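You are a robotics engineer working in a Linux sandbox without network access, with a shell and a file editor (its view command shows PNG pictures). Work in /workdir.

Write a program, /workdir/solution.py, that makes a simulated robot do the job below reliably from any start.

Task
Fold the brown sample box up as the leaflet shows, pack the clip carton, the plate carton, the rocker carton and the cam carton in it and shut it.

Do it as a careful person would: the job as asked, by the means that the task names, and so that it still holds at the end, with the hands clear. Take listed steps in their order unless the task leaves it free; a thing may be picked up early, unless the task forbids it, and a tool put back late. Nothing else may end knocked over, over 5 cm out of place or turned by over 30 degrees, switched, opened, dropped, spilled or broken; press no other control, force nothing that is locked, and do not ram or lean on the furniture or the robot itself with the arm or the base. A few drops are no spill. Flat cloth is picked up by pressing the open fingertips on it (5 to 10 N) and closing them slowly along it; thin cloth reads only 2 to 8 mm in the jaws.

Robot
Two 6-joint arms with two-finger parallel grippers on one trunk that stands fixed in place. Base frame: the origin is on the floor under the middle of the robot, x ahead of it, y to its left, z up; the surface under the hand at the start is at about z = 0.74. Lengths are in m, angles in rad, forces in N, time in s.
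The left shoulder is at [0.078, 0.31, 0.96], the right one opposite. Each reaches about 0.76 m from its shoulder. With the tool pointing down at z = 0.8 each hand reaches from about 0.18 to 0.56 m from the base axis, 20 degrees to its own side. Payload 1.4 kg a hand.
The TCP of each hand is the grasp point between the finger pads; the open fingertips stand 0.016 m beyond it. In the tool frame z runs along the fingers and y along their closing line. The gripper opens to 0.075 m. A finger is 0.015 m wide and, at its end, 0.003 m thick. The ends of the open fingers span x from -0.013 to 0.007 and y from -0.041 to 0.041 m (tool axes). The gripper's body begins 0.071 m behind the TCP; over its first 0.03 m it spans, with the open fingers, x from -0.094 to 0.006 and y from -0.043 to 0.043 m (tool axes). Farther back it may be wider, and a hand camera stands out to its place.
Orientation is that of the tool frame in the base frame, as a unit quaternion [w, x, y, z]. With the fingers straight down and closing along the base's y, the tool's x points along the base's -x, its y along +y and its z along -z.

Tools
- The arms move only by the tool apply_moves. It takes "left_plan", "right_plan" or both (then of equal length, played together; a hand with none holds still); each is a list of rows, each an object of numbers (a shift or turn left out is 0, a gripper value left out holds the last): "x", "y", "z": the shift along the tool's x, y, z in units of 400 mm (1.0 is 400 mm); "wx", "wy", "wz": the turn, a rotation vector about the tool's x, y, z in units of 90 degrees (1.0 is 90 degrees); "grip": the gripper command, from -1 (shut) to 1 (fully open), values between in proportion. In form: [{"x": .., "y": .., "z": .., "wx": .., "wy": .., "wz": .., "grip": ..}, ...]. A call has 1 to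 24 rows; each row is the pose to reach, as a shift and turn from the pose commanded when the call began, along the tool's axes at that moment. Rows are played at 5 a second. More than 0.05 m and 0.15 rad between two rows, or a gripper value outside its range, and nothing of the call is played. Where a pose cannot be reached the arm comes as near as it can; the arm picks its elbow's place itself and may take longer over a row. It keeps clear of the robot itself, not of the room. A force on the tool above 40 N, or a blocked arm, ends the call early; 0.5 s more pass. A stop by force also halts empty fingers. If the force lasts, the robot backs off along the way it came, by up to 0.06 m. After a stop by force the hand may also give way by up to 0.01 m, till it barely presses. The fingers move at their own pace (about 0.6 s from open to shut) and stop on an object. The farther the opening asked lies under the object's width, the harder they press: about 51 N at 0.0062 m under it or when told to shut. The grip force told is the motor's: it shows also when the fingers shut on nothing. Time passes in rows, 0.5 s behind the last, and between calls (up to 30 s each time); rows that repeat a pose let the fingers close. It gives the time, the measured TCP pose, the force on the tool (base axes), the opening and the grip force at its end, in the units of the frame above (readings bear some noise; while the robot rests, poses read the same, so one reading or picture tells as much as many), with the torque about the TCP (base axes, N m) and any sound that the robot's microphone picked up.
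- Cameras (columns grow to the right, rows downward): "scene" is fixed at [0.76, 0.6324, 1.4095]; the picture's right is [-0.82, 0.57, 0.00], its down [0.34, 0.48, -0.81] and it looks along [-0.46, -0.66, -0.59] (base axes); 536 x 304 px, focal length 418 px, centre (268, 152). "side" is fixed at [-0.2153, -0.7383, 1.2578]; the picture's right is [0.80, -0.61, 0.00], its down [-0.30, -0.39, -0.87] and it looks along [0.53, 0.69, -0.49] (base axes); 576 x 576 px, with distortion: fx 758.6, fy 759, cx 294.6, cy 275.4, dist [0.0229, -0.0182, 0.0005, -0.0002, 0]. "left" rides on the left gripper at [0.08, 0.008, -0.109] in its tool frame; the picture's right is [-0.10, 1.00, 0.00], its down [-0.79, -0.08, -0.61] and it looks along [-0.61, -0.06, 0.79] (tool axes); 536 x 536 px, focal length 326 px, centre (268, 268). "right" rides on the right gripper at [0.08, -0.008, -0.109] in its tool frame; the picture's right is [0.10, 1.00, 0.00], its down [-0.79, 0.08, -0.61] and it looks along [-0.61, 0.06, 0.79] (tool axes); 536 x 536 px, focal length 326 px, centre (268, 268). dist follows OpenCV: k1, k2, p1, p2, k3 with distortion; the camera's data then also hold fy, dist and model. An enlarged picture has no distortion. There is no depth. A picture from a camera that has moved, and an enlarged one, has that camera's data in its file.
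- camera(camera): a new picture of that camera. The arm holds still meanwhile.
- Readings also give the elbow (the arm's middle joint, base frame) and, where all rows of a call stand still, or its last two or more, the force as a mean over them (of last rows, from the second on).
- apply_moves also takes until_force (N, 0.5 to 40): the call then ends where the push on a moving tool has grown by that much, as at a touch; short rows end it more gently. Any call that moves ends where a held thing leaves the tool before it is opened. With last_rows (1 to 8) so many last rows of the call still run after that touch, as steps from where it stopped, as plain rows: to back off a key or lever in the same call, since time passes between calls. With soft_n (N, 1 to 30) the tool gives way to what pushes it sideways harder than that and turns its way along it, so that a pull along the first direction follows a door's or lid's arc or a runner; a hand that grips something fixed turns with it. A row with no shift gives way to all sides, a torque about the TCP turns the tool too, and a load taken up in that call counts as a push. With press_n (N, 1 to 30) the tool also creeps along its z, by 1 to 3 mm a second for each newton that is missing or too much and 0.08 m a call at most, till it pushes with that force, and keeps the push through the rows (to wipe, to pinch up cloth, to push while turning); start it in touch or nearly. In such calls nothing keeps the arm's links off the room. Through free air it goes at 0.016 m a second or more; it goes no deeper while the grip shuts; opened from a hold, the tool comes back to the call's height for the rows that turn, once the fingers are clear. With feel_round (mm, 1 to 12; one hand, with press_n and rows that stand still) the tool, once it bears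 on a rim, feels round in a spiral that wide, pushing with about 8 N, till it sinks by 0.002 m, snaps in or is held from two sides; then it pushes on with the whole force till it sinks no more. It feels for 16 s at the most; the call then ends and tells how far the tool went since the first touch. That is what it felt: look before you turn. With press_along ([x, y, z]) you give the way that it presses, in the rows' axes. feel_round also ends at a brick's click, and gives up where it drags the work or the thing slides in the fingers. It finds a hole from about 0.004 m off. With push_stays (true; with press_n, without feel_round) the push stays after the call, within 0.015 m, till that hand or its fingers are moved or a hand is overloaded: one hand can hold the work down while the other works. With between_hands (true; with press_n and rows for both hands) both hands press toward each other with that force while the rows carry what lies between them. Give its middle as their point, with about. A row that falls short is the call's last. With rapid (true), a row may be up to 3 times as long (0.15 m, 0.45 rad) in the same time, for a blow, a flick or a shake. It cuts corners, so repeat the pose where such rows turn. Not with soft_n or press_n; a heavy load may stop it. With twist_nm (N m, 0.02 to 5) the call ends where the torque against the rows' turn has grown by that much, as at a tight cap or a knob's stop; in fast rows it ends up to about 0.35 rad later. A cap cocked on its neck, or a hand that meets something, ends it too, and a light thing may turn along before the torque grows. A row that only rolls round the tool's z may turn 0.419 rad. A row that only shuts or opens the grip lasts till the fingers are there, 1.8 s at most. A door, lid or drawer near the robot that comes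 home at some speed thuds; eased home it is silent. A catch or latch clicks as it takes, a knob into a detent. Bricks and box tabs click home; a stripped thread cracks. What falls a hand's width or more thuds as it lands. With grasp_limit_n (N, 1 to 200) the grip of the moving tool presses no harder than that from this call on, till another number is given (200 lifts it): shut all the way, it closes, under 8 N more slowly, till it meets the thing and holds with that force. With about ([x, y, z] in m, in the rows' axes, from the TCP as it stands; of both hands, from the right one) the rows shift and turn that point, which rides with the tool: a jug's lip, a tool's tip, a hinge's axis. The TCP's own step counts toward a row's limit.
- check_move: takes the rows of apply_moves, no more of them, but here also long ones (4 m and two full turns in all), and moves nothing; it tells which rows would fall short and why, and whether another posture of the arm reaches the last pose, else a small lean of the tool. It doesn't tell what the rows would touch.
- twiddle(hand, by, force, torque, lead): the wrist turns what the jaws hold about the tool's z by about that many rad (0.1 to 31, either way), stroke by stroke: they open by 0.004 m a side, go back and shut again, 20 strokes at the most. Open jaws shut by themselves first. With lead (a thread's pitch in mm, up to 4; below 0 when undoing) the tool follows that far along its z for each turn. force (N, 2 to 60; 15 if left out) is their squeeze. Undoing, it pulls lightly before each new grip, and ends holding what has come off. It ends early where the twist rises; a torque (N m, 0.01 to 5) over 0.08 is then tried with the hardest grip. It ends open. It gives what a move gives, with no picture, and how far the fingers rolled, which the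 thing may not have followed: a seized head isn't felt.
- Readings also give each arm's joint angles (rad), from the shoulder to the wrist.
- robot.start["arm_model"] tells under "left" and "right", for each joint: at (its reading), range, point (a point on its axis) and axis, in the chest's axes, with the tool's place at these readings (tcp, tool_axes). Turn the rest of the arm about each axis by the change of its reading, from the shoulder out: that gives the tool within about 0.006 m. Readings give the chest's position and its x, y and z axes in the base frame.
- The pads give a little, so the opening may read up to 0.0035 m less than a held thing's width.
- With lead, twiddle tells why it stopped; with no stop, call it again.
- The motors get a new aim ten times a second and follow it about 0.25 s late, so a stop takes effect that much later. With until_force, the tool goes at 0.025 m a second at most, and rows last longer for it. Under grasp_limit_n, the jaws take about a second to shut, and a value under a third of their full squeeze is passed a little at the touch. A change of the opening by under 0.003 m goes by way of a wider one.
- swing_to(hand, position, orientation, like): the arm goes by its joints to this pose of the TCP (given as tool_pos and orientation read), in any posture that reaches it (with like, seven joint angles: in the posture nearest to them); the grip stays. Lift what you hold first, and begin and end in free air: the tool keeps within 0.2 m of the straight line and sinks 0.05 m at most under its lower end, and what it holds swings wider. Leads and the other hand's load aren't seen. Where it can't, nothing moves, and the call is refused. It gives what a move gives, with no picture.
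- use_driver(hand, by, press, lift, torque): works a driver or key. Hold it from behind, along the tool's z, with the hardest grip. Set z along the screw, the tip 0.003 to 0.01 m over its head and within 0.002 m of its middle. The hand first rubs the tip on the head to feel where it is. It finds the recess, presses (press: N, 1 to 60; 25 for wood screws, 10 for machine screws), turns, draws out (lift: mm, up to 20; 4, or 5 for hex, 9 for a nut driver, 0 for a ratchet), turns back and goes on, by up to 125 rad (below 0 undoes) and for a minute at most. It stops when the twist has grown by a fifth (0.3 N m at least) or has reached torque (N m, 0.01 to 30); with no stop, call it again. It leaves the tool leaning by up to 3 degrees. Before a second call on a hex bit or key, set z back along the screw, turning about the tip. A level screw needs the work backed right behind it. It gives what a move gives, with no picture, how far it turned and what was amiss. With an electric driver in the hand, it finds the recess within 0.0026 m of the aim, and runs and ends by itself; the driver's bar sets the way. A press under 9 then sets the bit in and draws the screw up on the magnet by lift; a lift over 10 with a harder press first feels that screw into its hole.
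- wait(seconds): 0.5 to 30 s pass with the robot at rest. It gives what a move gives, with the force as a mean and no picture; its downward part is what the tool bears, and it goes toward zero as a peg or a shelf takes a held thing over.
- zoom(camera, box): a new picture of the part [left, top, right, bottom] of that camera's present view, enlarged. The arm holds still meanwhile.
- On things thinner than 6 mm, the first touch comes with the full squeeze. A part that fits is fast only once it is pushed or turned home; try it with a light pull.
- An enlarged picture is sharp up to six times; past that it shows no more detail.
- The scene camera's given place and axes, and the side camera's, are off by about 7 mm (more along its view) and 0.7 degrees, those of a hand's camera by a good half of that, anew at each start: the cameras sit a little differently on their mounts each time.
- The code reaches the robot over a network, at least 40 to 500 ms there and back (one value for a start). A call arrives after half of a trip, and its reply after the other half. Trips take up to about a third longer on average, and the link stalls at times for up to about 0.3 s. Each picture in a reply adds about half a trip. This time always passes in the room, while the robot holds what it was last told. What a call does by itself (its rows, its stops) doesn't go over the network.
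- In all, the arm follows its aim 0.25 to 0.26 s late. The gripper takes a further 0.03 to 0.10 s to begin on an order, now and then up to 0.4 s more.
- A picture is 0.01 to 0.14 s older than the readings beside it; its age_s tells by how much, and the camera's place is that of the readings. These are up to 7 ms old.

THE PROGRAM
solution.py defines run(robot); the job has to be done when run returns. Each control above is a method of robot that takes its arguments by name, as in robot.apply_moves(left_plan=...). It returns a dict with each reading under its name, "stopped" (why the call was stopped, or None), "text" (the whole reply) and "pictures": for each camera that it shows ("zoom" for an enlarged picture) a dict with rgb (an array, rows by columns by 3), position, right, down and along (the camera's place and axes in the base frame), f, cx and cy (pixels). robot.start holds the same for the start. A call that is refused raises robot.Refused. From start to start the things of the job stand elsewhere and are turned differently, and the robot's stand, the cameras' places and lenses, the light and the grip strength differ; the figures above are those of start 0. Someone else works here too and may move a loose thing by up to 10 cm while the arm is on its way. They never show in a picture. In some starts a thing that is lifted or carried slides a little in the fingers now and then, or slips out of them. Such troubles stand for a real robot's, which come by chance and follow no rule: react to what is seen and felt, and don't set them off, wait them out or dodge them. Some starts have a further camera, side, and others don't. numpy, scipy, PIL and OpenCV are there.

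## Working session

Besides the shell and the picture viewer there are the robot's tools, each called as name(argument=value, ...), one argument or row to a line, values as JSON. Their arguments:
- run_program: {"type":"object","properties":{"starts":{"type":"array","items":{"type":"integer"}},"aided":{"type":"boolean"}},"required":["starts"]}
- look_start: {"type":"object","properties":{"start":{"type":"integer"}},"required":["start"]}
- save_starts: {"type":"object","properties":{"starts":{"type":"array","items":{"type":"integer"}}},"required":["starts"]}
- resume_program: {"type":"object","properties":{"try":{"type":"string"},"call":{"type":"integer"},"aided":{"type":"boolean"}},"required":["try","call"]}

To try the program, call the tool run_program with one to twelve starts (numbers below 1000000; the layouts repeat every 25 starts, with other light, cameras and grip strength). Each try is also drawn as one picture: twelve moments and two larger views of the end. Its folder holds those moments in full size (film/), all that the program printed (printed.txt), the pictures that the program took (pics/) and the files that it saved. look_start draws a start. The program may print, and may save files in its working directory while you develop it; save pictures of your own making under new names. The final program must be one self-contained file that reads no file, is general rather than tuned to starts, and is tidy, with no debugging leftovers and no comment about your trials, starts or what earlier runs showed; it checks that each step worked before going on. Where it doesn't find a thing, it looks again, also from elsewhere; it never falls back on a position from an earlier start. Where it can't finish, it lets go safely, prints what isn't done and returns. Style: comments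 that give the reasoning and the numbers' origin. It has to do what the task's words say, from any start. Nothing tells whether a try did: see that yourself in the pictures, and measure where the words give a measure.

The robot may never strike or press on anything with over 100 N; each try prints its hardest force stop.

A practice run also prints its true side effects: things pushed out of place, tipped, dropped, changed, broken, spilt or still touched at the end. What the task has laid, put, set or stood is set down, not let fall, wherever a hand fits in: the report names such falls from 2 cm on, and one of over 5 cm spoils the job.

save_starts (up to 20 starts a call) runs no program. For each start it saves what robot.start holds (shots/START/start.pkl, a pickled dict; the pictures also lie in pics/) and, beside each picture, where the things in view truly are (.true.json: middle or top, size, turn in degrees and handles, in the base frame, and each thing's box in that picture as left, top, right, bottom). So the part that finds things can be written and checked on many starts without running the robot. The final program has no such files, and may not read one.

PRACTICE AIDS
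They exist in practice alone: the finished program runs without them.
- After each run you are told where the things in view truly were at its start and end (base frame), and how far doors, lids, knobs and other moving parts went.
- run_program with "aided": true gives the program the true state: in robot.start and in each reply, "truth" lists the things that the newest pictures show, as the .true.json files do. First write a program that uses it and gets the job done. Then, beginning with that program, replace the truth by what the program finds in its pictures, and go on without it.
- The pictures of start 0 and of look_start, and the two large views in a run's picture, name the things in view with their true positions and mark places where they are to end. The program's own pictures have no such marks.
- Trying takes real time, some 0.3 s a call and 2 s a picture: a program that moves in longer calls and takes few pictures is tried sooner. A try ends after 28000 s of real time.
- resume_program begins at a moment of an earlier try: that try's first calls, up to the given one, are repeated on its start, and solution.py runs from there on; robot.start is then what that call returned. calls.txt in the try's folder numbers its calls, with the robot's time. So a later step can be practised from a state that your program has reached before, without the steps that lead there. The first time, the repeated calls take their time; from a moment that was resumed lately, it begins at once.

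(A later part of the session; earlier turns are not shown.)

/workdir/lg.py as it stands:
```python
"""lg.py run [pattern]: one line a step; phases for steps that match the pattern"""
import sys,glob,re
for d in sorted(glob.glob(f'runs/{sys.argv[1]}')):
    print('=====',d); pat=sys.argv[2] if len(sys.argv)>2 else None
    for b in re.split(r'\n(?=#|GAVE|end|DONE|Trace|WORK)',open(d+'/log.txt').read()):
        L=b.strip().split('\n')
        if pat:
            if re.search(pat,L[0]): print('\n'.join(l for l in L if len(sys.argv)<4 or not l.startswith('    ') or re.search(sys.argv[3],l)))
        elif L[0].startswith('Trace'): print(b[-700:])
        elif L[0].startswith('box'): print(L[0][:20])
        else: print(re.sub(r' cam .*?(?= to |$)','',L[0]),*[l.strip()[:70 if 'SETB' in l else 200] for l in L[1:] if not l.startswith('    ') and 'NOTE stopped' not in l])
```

```bash
cd /workdir && cat src/30_rig.py src/40_plan.py
```

```text
# ---------------------------------------------------------------- driving the arms

# One pose of a motion: the tool's pose, the opening expected and the one asked for (mm), and the force
# that the hand is to push with (N) at a point of the tool.
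Key = namedtuple("Key", "T gap grip force at")


def key(R, point, place, gap, grip=None, force=(0, 0, 0), at=None):
    """The tool turned by R, with its point (mm, tool frame) at a place (mm)."""
    T = pose(R, (np.asarray(place, float) - R @ point) * MM)
    return Key(T, gap, gap if grip is None else grip, np.asarray(force, float),
               np.asarray(point if at is None else at, float) * MM)


def stacked(keys):
    """Many keys as one whose fields are arrays."""
    return Key(*map(np.array, zip(*keys)))


def raised(k, height):
    """A key lifted by so many mm, with no force."""
    return k._replace(T=pose(p=Z * height * MM) @ k.T, force=np.zeros(3))


def facing(camera_side, lean=0.0, toward=None):
    """Tool axes with the fingers down and the camera toward a bearing, the hand leaning toward another."""
    x = heading(camera_side)
    tipped = rot(np.cross(Z, heading(camera_side if toward is None else toward)) * lean * DEG)
    return tipped @ np.array([x, np.cross(-Z, x), -Z]).T


def foremost(points, direction):
    """The point that lies farthest in a direction, or the mean of those within a millimetre or so of it."""
    weights = np.exp(points @ direction - (points @ direction).max())
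    return weights @ points / weights.sum()


def lowest_corner(R, gap):
    return foremost(np.array([(x, s * (gap / 2 + 1.5), TIP) for x in (-7, 7) for s in (-1, 1)]), -R[2])


def finger_points(R, gap, height):
    """Points along the fingers' outer edges (mm, tool frame), up to so far above their lowest one."""
    back = np.arange(0, 60, 2)
    points = np.vstack([np.c_[x, s * (gap / 2 + 2 + 0.2 * back), TIP - back] for x in (7 + 0 * back, -8 - 0.78 * back) for s in (-1, 1)])
    return points[points @ R[2] < (points @ R[2]).min() + height]


# An arm's errors, in rad and m. Rows: the joints' offsets, their sag per N m of load, the pose of the arm's stand,
# and that of the camera's mount. This type of arm leans back by a degree, and its wrist's joints are the soft ones.
USUAL_ERRORS = np.array([[0] * 6, [0, 0.6, 0.4, 8, 15, 15], [0, -18, 0, 0, 0, -1], [0] * 6]) / 1000
ERROR_SPREAD = np.array([[6, 16, 16, 36, 30, 40], [1, 1, 2, 5, 15, 70], [8, 6, 4, 2, 2, 2.5], [7, 6, 6, 3, 3, 6]]) / 1000


class Arm:
    """What is known of one arm: its last command, and how its true pose differs from the one it reads."""

    def __init__(self, side, start):
        self.side = side
        # The readings count some of the left arm's joints the other way, and have a dummy in third place.
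        self.signs = np.array((-1, 1, 1, 1, -1, -1) if side == "left" else (1,) * 6)
        self.zeros = np.array((0, 0, 0, 0, math.pi / 2, 0))
        self.home = joints_for(side, pose(facing(180), ARM_BASE[side] + (0.3, 0, -0.11)))
        self.set_errors(USUAL_ERRORS)
        self.read(start)
        self.command, self.grip = self.reading, self.gap
        picture = start["pictures"][side]
        axes = rot(rotvec(np.array([picture["right"], picture["down"], picture["along"]]).T))
        self.mount = inv(self.reading) @ pose(axes, picture["position"])
        self.focal, self.centre = picture["f"], np.array([picture["cx"], picture["cy"]]) - 0.5

    def read(self, reply):
        if self.side + "_joint angles" in reply:
            self.q = (np.delete(reply[self.side + "_joint angles"], 2) - self.zeros) * self.signs
            self.reading = chain(self.side, self.q)[2]
            self.gap = reply[self.side + "_opening"] / MM
            self.squeeze = reply[self.side + "_gripper_force"]
            self.force = np.array(reply[self.side + "_contact_force"])

    def set_errors(self, errors):
        """The stand's error counts from the home posture, where the robot's own readings are nearly right."""
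        self.errors, self.stand = errors, np.eye(4)
        read, bent = chain(self.side, self.home)[2], self.true_pose(self.home)
        self.stand = pose(p=read[:3, 3]) @ nudge(errors[2]) @ pose(p=-bent[:3, 3])

    def true_pose(self, q):
        offset, sag = self.errors[:2]
        return self.stand @ chain(self.side, q + offset + sag * weight_torques(self.side, q))[2]

    def camera_pose(self, q):
        return self.true_pose(q) @ self.mount @ nudge(self.errors[3])

    def project(self, camera, points):
        """Pixels and depths of points, seen from one pose of the hand's camera or from each of many."""
        local = (points - camera[..., None, :3, 3]) @ camera[..., :3, :3]
        return self.centre + self.focal * local[..., :2] / np.maximum(local[..., 2:], 0.01), local[..., 2]

    @property
    def pose(self):
        return self.true_pose(self.q)

    @property
    def balls(self):
        return balls(self.side, joints_for(self.side, self.pose), self.gap)

    def aim(self, frame, k):
        """The joint angles to command so that the tool truly takes a key and pushes as it says."""
        offset, sag = self.errors[:2]
        T = inv(self.stand) @ frame @ k.T
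        q = joints_for(self.side, T)
        push = wind_up(self.side, q, k.force @ frame[:3, :3].T, dot(T[..., :3, :3], k.at[..., None, :]) + T[..., :3, 3])
        return q - offset - sag * weight_torques(self.side, q) + push


class Rig:
    """The robot's calls. Rows count from the commanded pose, so that pose is kept track of here."""

    def __init__(self, robot):
        self.robot = robot
        self.arms = {side: Arm(side, robot.start) for side in SIDES}
        self.clicks = 0

    def call(self, name, **arguments):
        try:
            reply = getattr(self.robot, name)(**arguments)
        except self.robot.Refused as refusal:
            raise Setback(f"{name} was refused: {refusal}") from None
        for arm in self.arms.values():
            arm.read(reply)
        self.clicks += sum(line.count("click") for line in reply["text"].splitlines() if line.startswith("heard"))
        return reply

    def check(self, sides, reply):
        if reply["stopped"] or "out of reach" in reply["text"]:
            for arm in map(self.arms.get, sides):
                arm.command, arm.grip = arm.reading, min(arm.grip, arm.gap)
            raise Setback(reply["stopped"] or "a hand fell short")

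    def swing(self, side, q):
        """Go through free air by the joints. The pose is absolute, which also rights the tracked command."""
        arm, T = self.arms[side], chain(side, q)[2]
        x, y, z, w = Rotation.from_matrix(T[:3, :3]).as_quat().tolist()
        try:
            reply = self.call("swing_to", hand=side, position=T[:3, 3].tolist(), orientation=[w, x, y, z],
                              like=np.insert(q * arm.signs + arm.zeros, 2, 0).tolist())
        except Setback:
            self.play({side: [(T, arm.grip) for T in chain(side, np.linspace(arm.q, q, 12)[1:])[2]]}, 30)
        else:
            arm.command = T
            self.check([side], reply)

    def play(self, targets, pace, **options):
        """Take one hand or both through commanded poses with their openings, at most pace mm a row."""
        def rows_needed(A, a, B, b):
            distance, angle = apart(A, B)
            return math.ceil(max(distance / MM / pace, angle / 0.12, abs(b - a) / pace / 2, 1))

        def row(arm, T, grip):
            D = inv(arm.command) @ T
            numbers = np.r_[D[:3, 3] / 0.4, rotvec(D[:3, :3]) / (90 * DEG), np.clip(2 * grip / FULL_GAP - 1, -1, 1)]
            return dict(zip(("x", "y", "z", "wx", "wy", "wz", "grip"), numbers.tolist()))

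        arms, moments = [self.arms[side] for side in targets], []
        stops = [[(arm.command, arm.grip) for arm in arms], *zip(*targets.values())]
        for before, after in zip(stops, stops[1:]):
            legs = [(*a, *b) for a, b in zip(before, after)]
            n = max(rows_needed(*leg) for leg in legs)
            moments += [[(blend(A, B, i / n), a + (b - a) * i / n) for A, a, B, b in legs] for i in range(1, n + 1)]
        for first in range(0, len(moments), 24):
            tracks = dict(zip(arms, zip(*moments[first:first + 24])))
            plans = {arm.side + "_plan": [row(arm, *stop) for stop in track] for arm, track in tracks.items()}
            reply = self.call("apply_moves", **plans, **options)
            for arm, track in tracks.items():
                arm.command, arm.grip = track[-1]
            self.check(targets, reply)

    def go(self, frame, keys, pace=25, **options):
        """Take each hand that is named through its keys."""
        targets = {side: [(chain(side, self.arms[side].aim(frame, k))[2], k.grip) for k in own] for side, own in keys.items()}
        self.play(targets, pace, **options)

    def set_grip(self, side, grip):
        arm = self.arms[side]
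        if abs(arm.grip - grip) > 3:
            self.play({side: [(arm.command, grip)]}, 40)


# ---------------------------------------------------------------- planning

BEAM = np.array([[-0.2, -0.45, 0.79], [0.16, 0.45, 0.865]])  # the crossbeam that the arms stand on
ROOM_NEEDED, ROOM_WANTED = 0.006, 0.03
ROOM_PER_RAD = 0.2  # to weigh a joint's room to its limit against a distance

BULK = np.r_[0, 9, 10, 14, 23, 24, FINGERS.stop:len(RADII) - 1]  # the balls that matter between the arms

# One way to do a step: its keys by phase, and how much less it is liked (in m of room).
Way = namedtuple("Way", "phases dislike")
# What the other hand does meanwhile: its choice of ways to press, during which phases, the box's shape then,
# and the balls that must not meet the box.
Help = namedtuple("Help", "choice phases folds keeps_off", defaults=[ALL_BALLS])
Plan = namedtuple("Plan", "cost room side way helps")
NO_PLAN = Plan(np.inf, -1.0, None, None, [])
Rated = namedtuple("Rated", "ways cost room balls")


def outline_of(way):
    """A few keys that stand for the whole motion, each with the name of its phase."""
    return [(phase, keys[i]) for phase, keys in way.phases.items() for i in sorted({0, len(keys) // 2, len(keys) - 1})]


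class Choice:
    """Ways to do the same thing, with the keys that outline them in one array."""

    def __init__(self, ways):
        self.ways, self.dislike = ways, np.array([way.dislike for way in ways])
        self.keys = stacked([stacked([k for _, k in outline_of(way)]) for way in ways])


def between(a, b):
    """The least distance between two arms, for each row of poses of the first against all poses of the second."""
    a, b, radii = a[..., BULK, :], b[..., BULK, :].reshape(-1, 3), RADII[BULK]
    d = (cdist(a.reshape(-1, 3), b) - np.tile(radii, len(b) // len(radii))).min(1)
    return (d.reshape(a.shape[:-1]) - radii).reshape(len(a), -1).min(1)


def tightness(room):
    return np.maximum(ROOM_WANTED - room, 0) ** 2 / ROOM_WANTED + (room < ROOM_NEEDED) * 0.2


def pressing(R, point, place, press, dislike, coming_from=None):
    """The way to press down with the fingertips. The jaws stay ajar, or they would count as gripping."""
    down = key(R, point, place, 4, force=-press * Z)
    coming_from = Z / 2 - R[:, 2] if coming_from is None else coming_from
    above = down._replace(T=pose(p=coming_from * (65 - place[2] * 2 / 3) * MM) @ down.T, force=np.zeros(3))
    return Way({"above": [above], "down": [down]}, dislike)


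@functools.lru_cache
def pins(spots, press=22, leans=(18, 32, 44)):
    """Ways to pin the blank at one of these spots, the first ones best. 22 N withstand 10 N sideways."""
    ways = []
    for camera_side in range(0, 360, 45):
        for lean, toward in [(0, 0), *itertools.product(leans, range(0, 360, 30))]:
            R = facing(camera_side, lean, toward)
            ways += [pressing(R, lowest_corner(R, 4), spot, press, lean * 1e-4 + i * 0.003) for i, spot in enumerate(spots)]
    return Choice(ways)


class Planner:
    """Chooses among ways by the room that they leave to the joints' limits and to all that is in the way."""

    def __init__(self, arms, scene):
        self.arms, self.scene = arms, scene

    def static_room(self, side, centres):
        hand, r = centres[..., :-5, :], RADII[:-5]
        own = np.linalg.norm(hand[..., None, :] - centres[..., None, -2:, :], axis=-1).min(-1) - RADII[-1]
        stand = block_distance(hand, ARM_BASE[side] - 0.1 * Z, ARM_BASE[side] + 0.02 * Z) - 0.065
        room = np.minimum.reduce([own, stand, block_distance(hand, *BEAM), self.scene.ground.distance(hand)]) - r
        return np.minimum(room.min(-1), (hand[..., 2] - r - TABLE - 0.01)[..., BEHIND_FINGERS].min(-1))

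    def rate(self, choice, side, step, box, folds, part):
        """Those ways that one hand can take. Only this part of its balls has to keep off the box."""
        arm, frames = self.arms[side], box @ step.moves
        T = frames[:, None] @ choice.keys.T[:, None]  # by way, frame and key
        q = joints_for(side, T)
        limits = joint_room(q - arm.errors[0])
        fit = np.flatnonzero(limits.min((1, 2)) > 0)
        if not len(fit):
            return Rated([], [], [], [])
        T, keys = T[fit], Key(*(field[fit] for field in choice.keys))
        aims, gaps = np.stack([arm.aim(frame, keys) for frame in frames], 1), keys.gap[:, None]
        centres = balls(side, q[fit], gaps)
        boxes = frames if step.name == "box" else [box] * len(frames)
        local = np.stack([apply(inv(B), centres[:, i, :, part]) for i, B in enumerate(boxes)], 1)
        tips = centres[..., (0, len(FINGER_BALLS)), :]
        rooms = [ROOM_PER_RAD * np.minimum(limits[fit], joint_room(aims)),
                 self.static_room(side, centres),
                 # The robot holds back from itself by the commanded pose, so that one needs room too.
                 block_distance(balls(side, aims, gaps), *BEAM) - RADII - 0.005,
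                 3 * (box_distance(local, folds) - RADII[part]),  # the box's place is known best
                 np.where(tips[..., 2] < TABLE + 0.012, self.scene.ground.on_table(tips) - 0.005, 1)]
        rooms = np.array([room.reshape(len(fit), -1).min(1) for room in rooms])
        cost = tightness(rooms).sum(0) + choice.dislike[fit]
        for name, carton in self.scene.cartons.items():
            if name != step.name:
                cost += np.clip(0.006 - carton_distance(centres, RADII, carton).min((1, 2, 3)), 0, 0.015)
        order = [i for i in np.argsort(cost) if rooms[:, i].min() > 0]
        return Rated([choice.ways[i] for i in fit[order]], cost[order], rooms.min(0)[order], centres[order])

    def plan(self, step, box):
        """The best way to do a step if the box lies so, with the other hand's part in it."""
        best = NO_PLAN
        for side in SIDES:
            own = self.rate(step.choice, side, step, box, step.folds, step.keeps_off)
            helpers = [self.rate(h.choice, OTHER[side], step, box, h.folds, h.keeps_off) for h in step.helps if own.ways]
            if not all(rated.ways for rated in helpers):
                continue
            for way, cost, room, centres in zip(*own):
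                if cost + sum(rated.cost[0] for rated in helpers) > best.cost - 0.001:
                    break
                chosen = []
                for h, rated in zip(step.helps, helpers):
                    meanwhile = [h.phases is None or phase in h.phases for phase, _ in outline_of(way)]
                    gaps = np.min([between(rated.balls[:, i, -1], c[meanwhile]) for i, c in enumerate(centres)], 0) - 0.005
                    i = np.argmin(rated.cost + tightness(gaps))
                    cost, room = cost + rated.cost[i] + tightness(gaps[i]), min(room, rated.room[i], gaps[i])
                    chosen.append(rated.ways[i])
                if room > 0 and cost < best.cost:
                    best = Plan(cost, room, side, way, chosen)
        return best

    def free_room(self, side, q, gap, alone=False):
        """The room of an arm that is to touch nothing; alone, if the other arm will make way."""
        centres = balls(side, q, gap)
        box = box_distance(apply(inv(self.scene.box), centres), self.scene.folds) - RADII
        above = (centres[..., 2] - RADII).min(-1) - TABLE - 0.03
        room = np.minimum.reduce([self.static_room(side, centres), box.min(-1), above])
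        return room if alone else np.minimum(room, between(centres, self.arms[OTHER[side]].balls))

    def rests(self, side):
        """Postures high above the table, from the middle to the arm's own side."""
        s = 1 if side == "left" else -1
        poses = [pose(facing(180 + s * turn, lean), ARM_BASE[side] + reach * heading(s * turn) + height * Z)
                 for turn in (-35, -10, 15, 38, 60) for reach, height, lean in ((0.27, 0.0, 8), (0.36, 0.08, 25))]
        return joints_for(side, np.array(poses))

    def route(self, side, goal):
        """Postures to swing through to a goal: straight if that is clear, else by way of higher ones."""
        arm = self.arms[side]
        start = arm.q

        def shifted(q, shift):
            return joints_for(side, pose(p=shift) @ chain(side, q)[2])

        def room(*stops):
            if any(joint_room(q) < 0.02 for q in stops[1:-1]):
                return -1.0
            legs = [np.linspace(a, b, 3 + int(np.abs(b - a).max() / 0.15)) for a, b in zip(stops, stops[1:])]
            return self.free_room(side, np.vstack([stops[0]] + legs), arm.gap).min()

        def way_out(q):
            """Short straight moves from a tight place toward more room."""
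            stops = [q]
            while len(stops) < 4 and room(stops[-1]) < 0.03:
                tries = [shifted(stops[-1], 0.04 * unit(v)) for v in itertools.product((-1, 0, 1), (-1, 0, 1), (0.3, 1.5))]
                tries = [q for q in tries if joint_room(q) > 0.02 and room(stops[-1], q) > room(stops[-1]) - 0.001]
                if not tries:
                    break
                stops.append(max(tries, key=room))
            return stops

        enough = min(0.015, room(start) - 0.003, room(goal) - 0.003)
        for ends in (lambda q: [q], way_out):
            out, back = ends(start), ends(goal)[::-1]
            a, b = out[-1], back[0]
            middles = [[]]
            for height in (0.05, 0.1, 0.16):
                middles += [[shifted((a + b) / 2, height * Z)], [shifted(a, height * Z), shifted(b, height * Z)]]
            for rest in sorted(self.rests(side), key=lambda q: abs(2 * q[0] - a[0] - b[0])):
                middles += [[rest], [np.r_[rest[:5], a[5]], np.r_[rest[:5], b[5]]]]
            for middle in middles:
                if room(a, *middle, b) >= max(enough, min(0.015, room(a) - 0.003, room(b) - 0.003)):
                    return out[1:] + middle + back
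        return None
```

```bash
cd /workdir && cat tr.py | head -30; sed -n 259,278p runs/059_start101/calls.txt | cut -c1-120; python3 tr.py 059_start101 260 272 | cut -c1-200
```

```text
"""tr.py run first last [side]: fingertip places (box frame) by call"""
from off import *
import re,json
run,a,b=sys.argv[1],int(sys.argv[2]),int(sys.argv[3]); S={}
for r in records(run):
    if r['kind']=='start': arms={h:Arm(h,r['start']) for h in SIDES}
    if r['kind']=='cal': [arms[h].set_errors(r['errors'][h]) for h in SIDES]
    if r.get('call',1e9)<=a: S=r
    if r.get('call',0)>a: break
for blk in re.split(r'\n(?=\d+ [a-z_]+ )',open(f'runs/{run}/texts.txt').read()):
    n=int(blk.split()[0])
    if a<=n<=b and 'joint angles' in blk:
        d={l.split(':')[0]:json.loads(l.split(':')[1]) for l in blk.split('\n') if l.startswith(('left_','right_'))}; o=[]
        for h in (sys.argv[4:] or SIDES):
            A=arms[h]; A.read(d); T=inv(S['box'])@A.pose
            o.append(f"{h[0]} {(apply(T,(0,0,.016))/MM).round().astype(int)} g{A.gap:.0f} sq{A.squeeze:.0f} F{(inv(S['box'])[:3,:3]@A.force).round().astype(int)}")
        print(n,blk.split()[1][:5],*[re.sub(' +',' ',x) for x in o],*[l for l in blk.split('\n') if 'heard' in l])
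259 446.9 s camera
260 451.8 s swing_to
261 451.8 s camera
262 453.4 s apply_moves
263 455.6 s apply_moves
264 456.9 s swing_to
265 458.0 s swing_to
266 459.4 s apply_moves
267 461.1 s apply_moves
268 463.1 s apply_moves
269 463.9 s apply_moves
270 464.6 s apply_moves
271 465.4 s apply_moves
272 466.8 s apply_moves
273 469.9 s apply_moves
274 471.3 s swing_to
275 471.4 s camera
276 473.0 s swing_to
277 473.1 s camera
278 477.9 s swing_to
260 swing r [ -1 -41 101] g4 sq0 F[ 0 -1 4] l [-181 8 238] g4 sq0 F[ 1 -1 1]
262 apply r [ -3 -26 16] g4 sq0 F[ 0 -2 1] l [-181 8 238] g4 sq0 F[ 1 -1 1]
263 apply r [ -3 -30 2] g3 sq0 F[-1 0 4] l [-181 8 238] g4 sq0 F[1 0 1]
264 swing r [ -4 -30 2] g3 sq0 F[0 1 5] l [-81 10 248] g4 sq0 F[ 0 0 -1]
265 swing r [ -3 -30 2] g3 sq0 F[0 0 5] l [-3 57 90] g4 sq0 F[-1 0 -1]
266 apply r [ -4 -30 1] g3 sq0 F[0 0 5] l [ 2 40 17] g4 sq0 F[2 1 0]
267 apply r [ -3 -30 2] g3 sq0 F[0 0 5] l [ 0 40 2] g4 sq0 F[2 0 6]
268 apply r [ -1 -30 1] g4 sq1 F[-5 -4 5] l [-2 41 2] g4 sq0 F[4 0 5]
269 apply r [ 0 -30 1] g4 sq2 F[-6 -4 6] l [-3 41 3] g4 sq0 F[6 0 6]
270 apply r [ 0 -31 1] g4 sq1 F[-6 -4 8] l [-3 41 2] g4 sq0 F[6 0 5]
271 apply r [ 0 -30 1] g4 sq2 F[-5 -5 9] l [-5 41 2] g4 sq0 F[5 0 4]
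272 apply r [ -4 -29 1] g3 sq0 F[-1 -2 6] l [-4 41 2] g4 sq0 F[-3 1 4]
```

```bash
cd /workdir && ls runs/059_start101 runs/059_start101/film | head -40; cat mont.py | head -30; python3 lg.py '059_start1[01][03]' | cut -c1-150 | grep -v Pinch | head -60
```

```text
runs/059_start101:
calls.txt
film
film.png
log.txt
pics
printed.txt
shots.pkl
solution.py
texts.txt

runs/059_start101/film:
00_0s.png
01_27s.png
02_54s.png
03_86s.png
04_121s.png
05_152s.png
06_195s.png
07_244s.png
08_307s.png
09_429s.png
10_531s.png
11_630s.png
import sys,glob,cv2,numpy as np,os
d=sorted(glob.glob('runs/'+(sys.argv[1] if len(sys.argv)>1 and sys.argv[1]!='-' else '')+'*'),key=lambda s:int(s[5:].split('_')[0]))[-1]
pat=sys.argv[2] if len(sys.argv)>2 else ''
fs=[f for f in sorted(glob.glob(d+'/pics/*'+pat.replace('sq','zoom')+'.png')) if '/000_' not in f]
if pat=='sq': fs=[f for f in fs if (lambda s:abs(s[0]-s[1])<20)(cv2.imread(f).shape)]
fs=(eval('fs['+sys.argv[3]+']') if ':' in sys.argv[3] else [fs[int(i)] for i in sys.argv[3].split(',')]) if len(sys.argv)>3 else fs[-8:]
w=int(sys.argv[4]) if len(sys.argv)>4 else 330; n=min(len(fs),1340//w)
ims=[]
for f in fs:
    im=cv2.imread(f); im=cv2.resize(im,(w,im.shape[0]*w//im.shape[1]),interpolation=cv2.INTER_AREA); cv2.putText(im,os.path.basename(f)[:-4],(3,14),0,.5,(0,255,255),1); ims.append(im)
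h=max(i.shape[0] for i in ims); ims=[np.pad(i,((0,h-i.shape[0]),(0,0),(0,0))) for i in ims]; ims+=[ims[0]*0]*(-len(ims)%n)
cv2.imwrite('v/m.png',np.vstack([np.hstack(ims[i:i+n]) for i in range(0,len(ims),n)])); print(d,len(fs))
===== runs/059_start100
NOTE the Rforearm leant on something, up to 13 N box 316,-194,-48 {clip: 492,-2,-18, plate: 351,59,123, rocker: 542,71,10, cam: 445,104,-44}
#62 Carry clip r23 to 285,-500,0 => 282,-496,-1 {}
#75 Carry plate l20 to 555,310,0 => 549,311,1 {}
#87 Carry rocker l31 to 570,220,0 => 567,223,2 {}
#99 Carry to 600,115,0 => 595,115,-4 {}
#111 Slide box l32 to 420,60,-10 => 391,13,-39 {}
#292 Slide box l30 to 420,60,-10 => 411,50,-32 {}
#310 Slide box l32 to 420,60,-10 => 413,55,-30 {}
#325 Slide box l37 to 420,60,-10 => 414,56,-29 {}
#340 Slide box l37 to 420,60,-10 => 414,56,-29 {}
#355 Carry rocker l10 to 300,-305,0 REPLAN => 566,224,0 {}
#359 Carry rocker l10 to 300,-305,0 => 304,-306,0 {}
#371 Slide box l37 to 420,60,-10 => 414,57,-29 {}
#387 Slide box l37 to 420,60,-10 => 414,57,-29 {}
#402 Slide box l37 to 420,60,-10 => 415,57,-29 {}
#417 Slide box l37 to 420,60,-10 => 413,58,-28 {}
#432 Slide box l32 to 420,60,-10 => 414,58,-28 {}
GAVE UP too many (Slide, box)
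end 773s real 839s calls 449
===== runs/059_start103
box 294,-117,-62 {cl
#59 Carry plate l24 to 540,295,0 REPLAN => 306,77,-54 {}
#62 Carry plate l23 to 540,295,0 => 538,300,1 {}
#73 Carry rocker r13 to 285,-350,0 => 289,-348,-2 {}
#85 Carry to 615,-155,-45 => 613,-153,-45 {}
#96 Slide box l24 to 420,60,-10 => 390,33,-29 {}
#118 Slide box l34 to 420,60,-10 => 417,57,-25 {}
#209 Slide box l34 to 420,60,-10 => 424,57,-25 {}
#229 Slide box l34 to 420,60,-10 => 423,58,-25 {}
#246 Slide box l34 to 420,60,-10 => 424,58,-25 {}
#264 Slide box l34 to 420,60,-10 => 424,58,-25 {}
#281 Slide box l34 to 420,60,-10 => 423,59,-25 {}
#298 Slide box l34 to 420,60,-10 => 424,58,-25 {}
#315 Slide box l34 to 420,60,-10 => 422,58,-24 {}
#333 Slide box l34 to 420,60,-10 SETBACK approach the box has been moved => 423,56,-25 {}
GAVE UP too many (Slide, box)
end 601s real 709s calls 343
===== runs/059_start110
box 292,-85,-47 {cli
#82 Carry rocker l22 to 465,220,0 => 463,218,0 {}
#94 Slide box l29 to 340,-60,-30 => 324,-68,-45 {}
#112 Carry to 525,280,0 REPLAN => 525,-70,-25 {}
#115 Carry to 525,280,0 => 520,280,0 {}
#126 Slide box l31 to 340,-60,-30 => 332,-62,-43 {}
#344 Slide box l28 to 340,-60,-30 => 338,-64,-41 {}
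#364 Slide box l27 to 340,-60,-30 => 338,-64,-41 {}
#381 Slide box l27 to 340,-60,-30 => 338,-63,-41 {}
#398 Slide box l27 to 340,-60,-30 => 338,-63,-41 {}
#416 Slide box l27 to 340,-60,-30 => 338,-63,-41 {}
#434 Slide box l27 to 340,-60,-30 => 338,-62,-40 {}
#451 Slide box l27 to 340,-60,-30 => 338,-63,-41 {}
#468 Slide box l27 to 340,-60,-30 => 338,-63,-41 {}
GAVE UP too many (Slide, box)
end 816s real 870s calls 487
===== runs/059_start113
box 394,-201,3 {clip
#59 Carry plate l20 to 360,280,0 REPLAN => 458,69,16 {}
#62 Carry plate l20 to 360,280,0 => 365,291,0 {}
#73 Slide box l32 to 420,-90,0 => 417,-106,0 {}
```

View /workdir/runs/059_start101/film/11_630s.png

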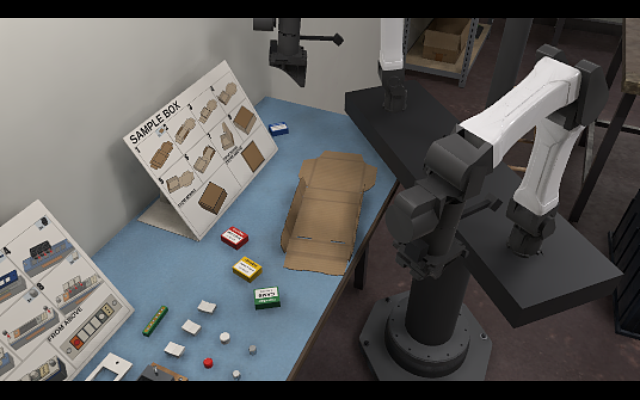

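```bash
cd /workdir && python3 lg.py '058*' | cut -c1-150 | grep -E "Slide|=====|^box" | head -40; grep -n -A12 "^class Slide" runs/058_start22/solution.py | cut -c1-170
```

```text
===== runs/058_start11
box 326,-136,-1 {cli
#57 Slide box l44 to 400,-120,0 => 392,-121,0 {}
#153 Slide box l33 to 380,-150,0 => 382,-146,0 {}
#373 Slide box l36 to 400,-180,0 => 394,-181,1 {}
===== runs/058_start12
box 262,242,-1 {clip
#69 Slide box l39 to 380,150,0 => 353,165,-3 {}
#88 Slide box l64 to 380,150,0 => 374,155,-2 {}
#412 Slide box l28 to 400,-90,-10 => 398,-58,-7 {}
===== runs/058_start22
box 259,-197,-37 {cl
#86 Slide box l26 to 360,-60,-40 => 341,-76,-42 {}
#108 Slide box l40 to 360,-60,-40 => 359,-61,-40 {}
#215 Slide box l30 to 420,90,-20 => 419,64,-29 {}
#251 Slide box l32 to 420,90,-20 => 420,87,-22 {Rside: 69}
#504 Slide box l28 to 360,-30,-30 => 375,-5,-27 {}
===== runs/058_start5
box 429,-75,-69 {cli
#243 Slide box l29 to 380,-30,-20 => 403,-48,-45 {}
===== runs/058_start6
box 476,-226,-4 {cli
#120 Slide box l41 to 420,-90,0 => 445,-118,0 {}
===== runs/058_start9
box 519,-32,-52 {cli
#141 Slide box l32 to 400,-30,-10 => 435,-31,-28 {}
#250 Slide box l45 to 400,-30,-10 => 393,-25,-18 {}
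1096:class Slide(Step):
1097-    """Slide the blank over the table under a fingertip of each hand: the pads grip card twice as well as the table does."""
1098-
1099-    keeps_off = ALL_BALLS
1100-
1101-    def __init__(self, folds, move):
1102-        self.moves = np.array([np.eye(4), move])
1103-        front, rear = ((40, 110), (-30, -90, -150, -215)) if folds["front wall"] < 15 else ((20, -25), (-150, -215))
1104-        front, rear = (pins(tuple((0, y, CARD) for y in ys), 6) for ys in (front, rear))
1105-        super().__init__("box", folds, {}, front, [Help(rear, None, folds)])
1106-
1107-    def run(self, hands):
1108-        hands.drag()
```

```bash
cd /workdir && python3 tr.py 059_start100 116 128 | cut -c1-200; python3 tr.py 059_start101 212 219; python3 tr.py 059_start110 100 108; cat src/20_box.py | sed -n 1,60p
```

```text
116 apply r [ -3 -25 18] g5 sq0 F[1 0 2] l [-124 370 167] g49 sq0 F[1 1 1]
117 apply r [ -3 -29 2] g5 sq0 F[-1 -2 4] l [-124 370 167] g49 sq0 F[1 1 0]
118 apply r [ -3 -29 2] g5 sq0 F[ 0 -1 4] l [-123 369 167] g4 sq0 F[1 2 1]
119 swing r [ -2 -29 2] g5 sq0 F[0 1 3] l [-26 53 93] g4 sq0 F[-3 -1 1]
120 apply r [ -3 -29 2] g5 sq0 F[-1 1 4] l [ 4 42 19] g4 sq0 F[-4 0 1]
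121 apply r [ -3 -29 2] g5 sq0 F[1 0 4] l [ 3 42 5] g4 sq0 F[-5 0 6]
122 apply r [-58 121 2] g5 sq0 F[ 2 -1 4] l [-80 183 4] g4 sq0 F[ 3 -2 5]
123 apply r [-100 227 2] g5 sq1 F[2 0 3] l [-141 281 3] g4 sq0 F[3 0 5]
124 apply r [-100 228 2] g5 sq0 F[3 2 4] l [-142 283 2] g4 sq0 F[ 1 -2 6]
125 apply r [-102 228 3] g5 sq0 F[4 4 3] l [-142 283 3] g4 sq0 F[ 2 -2 5]
126 apply r [-101 227 2] g5 sq0 F[2 2 4] l [-142 283 3] g4 sq0 F[ 2 -2 6]
127 apply r [-100 227 1] g5 sq0 F[0 1 5] l [-141 282 3] g4 sq0 F[ 1 -1 6]
128 apply r [-87 219 91] g5 sq0 F[ 0 -1 -2] l [-171 282 88] g4 sq0 F[ 2 0 -2]
212 swing r [ 0 -95 1] g4 sq0 F[0 0 3] l [-12 46 96] g4 sq0 F[ 2 -1 -1]
213 apply r [ 0 -95 1] g4 sq0 F[ 1 -1 4] l [ 5 40 17] g4 sq0 F[-8 0 0]
214 apply r [ 0 -95 1] g4 sq0 F[-1 -1 4] l [ 6 39 3] g4 sq0 F[2 0 4]
215 apply r [-22 10 0] g4 sq0 F[ 0 -2 1] l [-82 118 2] g4 sq0 F[ 3 -1 4]
216 apply r [-23 9 1] g3 sq0 F[ 1 2 -1] l [-83 118 2] g4 sq0 F[ 4 -2 4]
217 apply r [-24 -3 1] g4 sq0 F[0 2 0] l [-84 118 2] g4 sq0 F[ 3 -1 5]
218 apply r [-25 -4 -1] g4 sq0 F[-1 -4 7] l [-82 117 3] g4 sq0 F[1 1 3]
219 apply r [-26 0 94] g4 sq0 F[ 0 -1 -1] l [-104 118 91] g4 sq0 F[ 0 0 -1]
100 swing r [ -3 -31 2] g5 sq0 F[0 0 4] l [-18 63 93] g3 sq0 F[ 2 1 -1]
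101 apply r [ -3 -31 2] g5 sq1 F[-1 0 5] l [-4 35 17] g3 sq0 F[-3 1 0]
102 apply r [ -3 -31 2] g5 sq0 F[1 1 5] l [-4 36 5] g3 sq0 F[-1 0 6]
103 apply r [21 23 3] g4 sq0 F[-1 -4 5] l [ 2 83 5] g3 sq0 F[ 1 -2 6]
104 apply r [21 24 2] g4 sq0 F[ 0 -1 5] l [ 2 84 6] g3 sq0 F[ 1 -2 5]
105 apply r [22 25 2] g5 sq0 F[1 0 4] l [ 1 88 6] g3 sq0 F[ 2 -3 5]
106 apply r [20 23 3] g5 sq0 F[-1 -2 4] l [ 2 85 5] g3 sq0 F[-3 0 6]
107 apply r [35 28 94] g5 sq0 F[-1 -2 0] l [-21 108 87] g3 sq0 F[ 2 -1 -1]
108 swing r [ 234 -167 203] g5 sq0 F[2 1 0] l [-21 108 87] g3 sq0 F[ 0 0 -1]
# ---------------------------------------------------------------- the box

# The blank as measured in the hand cameras' pictures, in mm. Its frame lies on the table under the middle
# of the base, with y toward the front wall and x toward the left side. A panel has a parent, the direction
# in which it leads away from its crease, where the crease and its far edge lie in that direction, and an outline.
Panel = namedtuple("Panel", "parent out crease edge outline")
CARD = 3.0
HALF_BASE, WALL, LID = 76.5, 45.0, 143.0


def make_panels():
    def both_halves(*half):
        return np.array(half + tuple((-x, y) for x, y in half[::-1]))

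    panels = {
        "base": Panel(None, Y, 0, 0, both_halves((76.5, -76.5), (76.5, 76.5))),
        "front wall": Panel("base", Y, 76.5, 121.5, both_halves((76.5, 76.5), (78, 82), (78, 121.5))),
        "wall top": Panel("front wall", Y, 121.5, 128.5, both_halves((73.2, 121.5), (73.2, 128.5))),
        "inner wall": Panel("wall top", Y, 128.5, 170.5, both_halves(
            (73.2, 128.5), (70.5, 170.5), (59, 170.5), (57, 173.5), (27, 173.5), (25, 170.5))),
        "back wall": Panel("base", -Y, 76.5, 121.5, both_halves((76.5, -121.5), (76.5, -76.5))),
        "lid": Panel("back wall", -Y, 121.5, 264.5, both_halves((72.3, -264.5), (72.3, -121.5))),
        "lid flap": Panel("lid", -Y, 264.5, 301, both_halves((55.7, -301), (67.3, -264.5))),
    }
    for name, s in (("left", 1), ("right", -1)):
        def mirrored(*corners):
            return (np.array(corners) * (s, 1))[::s]

        side = name + " side"
        panels[side] = Panel("base", s * X, 76.5, 121.5, mirrored(
            (76.5, -73.5), (121.5, -73.5), (121.5, 73.5), (76.5, 73.5)))
        panels[name + " front ear"] = Panel(side, Y, 73.5, 131.5, mirrored(
            (79.6, 73.5), (119.5, 73.5), (119.5, 110.6), (110, 131.5), (79.6, 131.5)))
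        panels[name + " back ear"] = Panel(side, -Y, 73.5, 125, mirrored(
            (79.6, -73.5), (79.6, -125), (110, -125), (119.5, -105.5), (119.5, -73.5)))
        panels[name + " lid wing"] = Panel("lid", s * X, 72.3, 109.3, mirrored(
            (72.3, -257.3), (109.3, -243.3), (109.3, -168.5), (102, -155.5), (94, -142), (87.7, -134.8),
            (80.5, -129.7), (72.3, -128)))
    return panels


PANELS = make_panels()
FLAT = dict.fromkeys(PANELS, 0.0)


def is_locked(folds):
    return folds["front wall"] > 80 and folds["wall top"] + folds["inner wall"] > 160


def hidden(folds):
    """The panels that can't be seen for others."""
    names = ["wall top", "inner wall", "left front ear", "right front ear"] * bool(is_locked(folds))
    return names + ["left back ear", "right back ear", "left lid wing", "right lid wing", "lid flap"] * bool(folds["lid"] > 82)


def panel_poses(folds):
    """For each panel, the pose that takes it from the flat blank to where these fold angles put it."""
    poses = {None: np.eye(4)}
    for name, panel in PANELS.items():
        hinge = (panel.out * panel.crease + Z * CARD / 2) * MM
```

```bash
cd /workdir && python3 lg.py '059_start102' | cut -c1-230 | tail -22; python3 lg.py '059_start102' Roll | cut -c1-170 | head -60
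```

```text
#150 Pinch Rside r20 => 419,-104,-3 {Rside: 71}
#165 Pinch Rside r38 => 420,-103,-3 {Rside: 80}
#180 Pinch Lside r36 => 413,-103,-2 {Lside: 16}
#193 Pinch Lside r40 => 412,-106,-2 {Lside: 28}
#207 Pinch Lside r46 SETBACK approach the box has been moved => 411,-105,-2 {}
#217 Pinch Lside r54 => 413,-104,-2 {Lside: 34} TRUE {Lside: 46}
#230 Pinch Lside r48 SETBACK approach the box has been moved => 412,-105,-2 {} TRUE {Lside: 46}
#239 Pinch Lside r46 => 414,-105,-2 {Lside: 68}
#254 Pinch Lside r51 SETBACK approach the box has been moved => 413,-105,-2 {}
#264 Pinch Lside r53 => 412,-105,-2 {Lside: 77}
#278 Ear Lback ear r23 SETBACK approach the box has been moved => 410,-105,-2 {}
#287 Ear Lback ear r23 => 412,-104,-2 {Lback ear: 98}
#304 Ear Rback ear r23 => 418,-102,-1 {Rback ear: 96}
#321 Ear Lfront ear l25 => 418,-105,-1 {Lfront ear: 91, Lback ear: 93}
#339 Ear Rfront ear l24 => 423,-102,-1 {Rfront ear: 93}
#355 Pinch inner wall r54 => 424,-113,-1 {wall top: 9} TRUE {inner wall: 8}
#370 Pinch inner wall r30 => 425,-124,-2 {wall top: 19} TRUE {wall top: 5, inner wall: 18}
#384 Roll front wall l7 => 426,-125,-2 {front wall: 52, wall top: 29, inner wall: 57, Lfront ear: 88, Rfront ear: 90, Rback ear: 93} TRUE {wall top: 8, inner wall: 78}
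#452 Roll front wall l7 SETBACK over the fingers did not get over => 428,-128,-1 {front wall: 49} TRUE {wall top: 8, inner wall: 78}
#474 Roll front wall l7 SETBACK over the fingers did not get over => 427,-129,-2 {front wall: 45, wall top: 32} TRUE {wall top: 8, inner wall: 78}
GAVE UP too many (Roll, front wall)
end 1004s real 1114s calls 499
===== runs/059_start102
#384 Roll front wall l7 cam -163 lean 44>133 x-49 | cam -136 lean 18>-60 x3 cam 130 lean 0>-180 x62 
    down: err 0,0,3 gap 8/3 sq 0 F 1,1,1 
    raise: err 2,-3,6 gap 73/75 sq 0 F -1,3,1 {Rfront ear: 92, Rside: 81, front wall: 75, wall top: 13, inner wall: 32, Lfront ear: 90, Lside: 76, Rback ear: 92, Lback ea
    over: err 2,1,4 gap 50/50 sq 1 F -1,2,6 {Rfront ear: 105, front wall: 93, wall top: 20, inner wall: 48, Lfront ear: 100}
    tuck: err 2,3,12 gap 50/50 sq 1 F -3,6,11 {inner wall: 64}
    close: err 3,0,19 gap 39/37 sq 0 F -3,5,14 
    push: err 2,-6,24 gap 31/27 sq 22 F -4,4,16 
    shut: err 4,-4,25 gap 10/12 sq 53 F -5,4,16 {Rfront ear: 90, Rside: 86, inner wall: 124, Lfront ear: 90, Lside: 86}
    held: err 5,-1,20 gap 8/10 sq 23 F -3,0,12 
    held: err 5,-1,21 gap 8/10 sq 11 F -2,-1,11 
    held: err 5,-1,21 gap 8/10 sq 6 F -2,0,11 
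    held: err 5,0,20 gap 8/10 sq 15 F -1,-2,12 
    held: err 5,-1,21 gap 8/10 sq 6 F -3,2,11 
    held: err 5,-1,21 gap 8/10 sq 6 F -2,2,11 
    held: err 5,-1,20 gap 8/10 sq 6 F -3,2,10 
    held: err 5,-1,20 gap 8/10 sq 15 F -3,2,11 
    held: err 5,-1,20 gap 8/10 sq 6 F -3,2,11 
    held: err 5,-1,20 gap 8/10 sq 7 F -3,2,10 
    held: err 6,-1,20 gap 8/10 sq 7 F -2,2,9 
    held: err 6,-1,20 gap 8/10 sq 15 F -2,1,12 
    held: err 6,-2,20 gap 8/10 sq 6 F -1,0,10 
    open: err 0,2,-2 gap 75/75 sq 0 F 2,-4,-2 
    leave: err 0,-1,-3 gap 75/75 sq 0 F 0,-1,0 
    look 2: [0.0, 0.0] [0.5 0.7 0.1] [(52, (1.0)), (29, (5.1)), (57, (4.6))]
  => 426,-125,-2 {front wall: 52, wall top: 29, inner wall: 57, Lfront ear: 88, Rfront ear: 90, Rback ear: 93} TRUE {wall top: 8, inner wall: 78}
#452 Roll front wall l7 cam -167 lean 37>142 x-49 | cam -136 lean 18>-60 x3 cam 130 lean 0>-180 x62 
    down: err 2,0,2 gap 4/3 sq 0 F 0,0,2 
    raise: err -3,-8,6 gap 75/75 sq 0 F -1,1,0 {Rside: 81, front wall: 52, wall top: 8, inner wall: 78, Lside: 76}
    over: err -14,18,-24 gap 51/50 sq 0 F 1,1,-1 {}
  SETBACK over the fingers did not get over
    look 2: [0.0, 0.0] [0.7 0.8 0.1] [(49, (0.7)), (28, (2.7)), (59, (2.7))]
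  => 428,-128,-1 {front wall: 49} TRUE {wall top: 8, inner wall: 78}
#474 Roll front wall l7 cam -163 lean 44>133 x-49 | cam -136 lean 18>-60 x3 cam 130 lean 0>-180 x62 
    down: err 0,-3,2 gap 3/3 sq 0 F 1,-1,2 
    raise: err -4,-6,5 gap 75/75 sq 0 F -2,2,1 {}
    over: err -12,18,-24 gap 51/50 sq 0 F 1,-1,2 {front wall: 46}
  SETBACK over the fingers did not get over
    look 2: [0.0, 0.0] [0.7 0.9 0.1] [(45, (0.8)), (32, (3.0)), (56, (2.8))]
  => 427,-129,-2 {front wall: 45, wall top: 32} TRUE {wall top: 8, inner wall: 78}
GAVE UP too many (Roll, front wall)
```

```bash
cd /workdir && python3 mont.py 059_start102 zoom 0:8 440; python3 lg.py '059_start1[01][378]' Roll "raise|over|tuck|close|push|shut" | cut -c1-190 | head -40
```

```text
runs/059_start102 8
===== runs/059_start103
===== runs/059_start107
#388 Roll front wall l14 cam -163 lean 44>133 x-49 | cam -137 lean 32>-60 x6 cam 130 lean 0>-180 x62 
    raise: err 0,-4,6 gap 72/75 sq 0 F -1,2,1 {Rside: 77, Rfront ear: 86, front wall: 71, wall top: 34, inner wall: 9, Rback ear: 94, Lback ear: 93, Lside: 79, Lfront ear: 91}
    over: err 1,2,3 gap 51/50 sq 1 F 0,0,6 {Rfront ear: 99, front wall: 92, wall top: 39, inner wall: 19, Lfront ear: 99}
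    tuck: err 0,2,3 gap 51/50 sq 1 F -1,2,8 {Rside: 80, wall top: 32, inner wall: 59}
    close: err 2,-1,3 gap 38/37 sq 3 F -2,2,8 
    push: err 2,-2,7 gap 28/27 sq 18 F 0,3,9 
    shut: err 2,-3,9 gap 16/12 sq 59 F -3,5,12 {Rside: 87, Rfront ear: 90, wall top: 51, inner wall: 124, Lside: 87, Lfront ear: 90}
  NOTE heard: click, click
  => 391,-152,-8 {front wall: 90, wall top: 90, inner wall: 90, Lside: 91, Rside: 88}
===== runs/059_start108
#377 Roll front wall l10 cam -167 lean 37>142 x-49 | cam -140 lean 32>-90 x3 cam 130 lean 0>-180 x62 
    raise: err 0,-3,5 gap 75/75 sq 0 F -2,3,-1 {Rside: 79, Rfront ear: 86, Rback ear: 93, front wall: 62, wall top: 47, inner wall: 11, Lfront ear: 83, Lside: 74, Lback ear: 95}
    over: err 1,-1,4 gap 51/50 sq 1 F 0,0,4 {Rfront ear: 96, front wall: 84, wall top: 60, inner wall: 16, Lfront ear: 101, Lside: 77}
    tuck: err 2,-7,10 gap 51/50 sq 2 F 0,0,6 {Rside: 83, Rfront ear: 108, front wall: 92, Lfront ear: 115, Lside: 81}
    close: err -2,-6,8 gap 38/37 sq 1 F 1,-1,7 
    push: err -4,-1,-6 gap 22/27 sq 6 F 1,-1,4 
    shut: err -5,-4,-2 gap 12/12 sq 56 F -2,4,8 {Rside: 89, Rfront ear: 90, wall top: 70, inner wall: 110, Lfront ear: 90, Lside: 89}
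  NOTE heard: click, click
  => 410,-106,-4 {front wall: 90, wall top: 90, inner wall: 90, Lside: 90, Lfront ear: 90, Rside: 88, Rfront ear: 90}
===== runs/059_start113
#387 Roll front wall l7 cam -171 lean 38>115 x-45 | cam 173 lean 44>-120 x0 cam 90 lean 15>-0 x66 
    raise: err 1,-3,5 gap 73/75 sq 0 F -1,3,1 {Rfront ear: 86, front wall: 74, wall top: 30, Rside: 80, inner wall: 14, Lfront ear: 92, Rback ear: 95, Lside: 76, Lback ear: 94}
    over: err 2,1,3 gap 51/50 sq 1 F 0,2,5 {Rfront ear: 102, front wall: 92, wall top: 45, inner wall: 21, Lfront ear: 103, Lside: 79}
    tuck: err 1,4,9 gap 51/50 sq 1 F -2,5,9 {wall top: 36, inner wall: 53}
    close: err 1,0,18 gap 39/37 sq 0 F -3,7,15 
    push: err 1,3,-1 gap 25/27 sq 8 F 0,2,7 
    shut: err 0,2,2 gap 13/12 sq 56 F -3,9,8 {Rfront ear: 90, wall top: 58, Rside: 88, inner wall: 121, Lfront ear: 90, Lside: 88}
  NOTE heard: click, click
  => 384,-136,2 {front wall: 91, wall top: 90, inner wall: 90, Lside: 90, Lfront ear: 90, Rside: 87, Rfront ear: 90}
```

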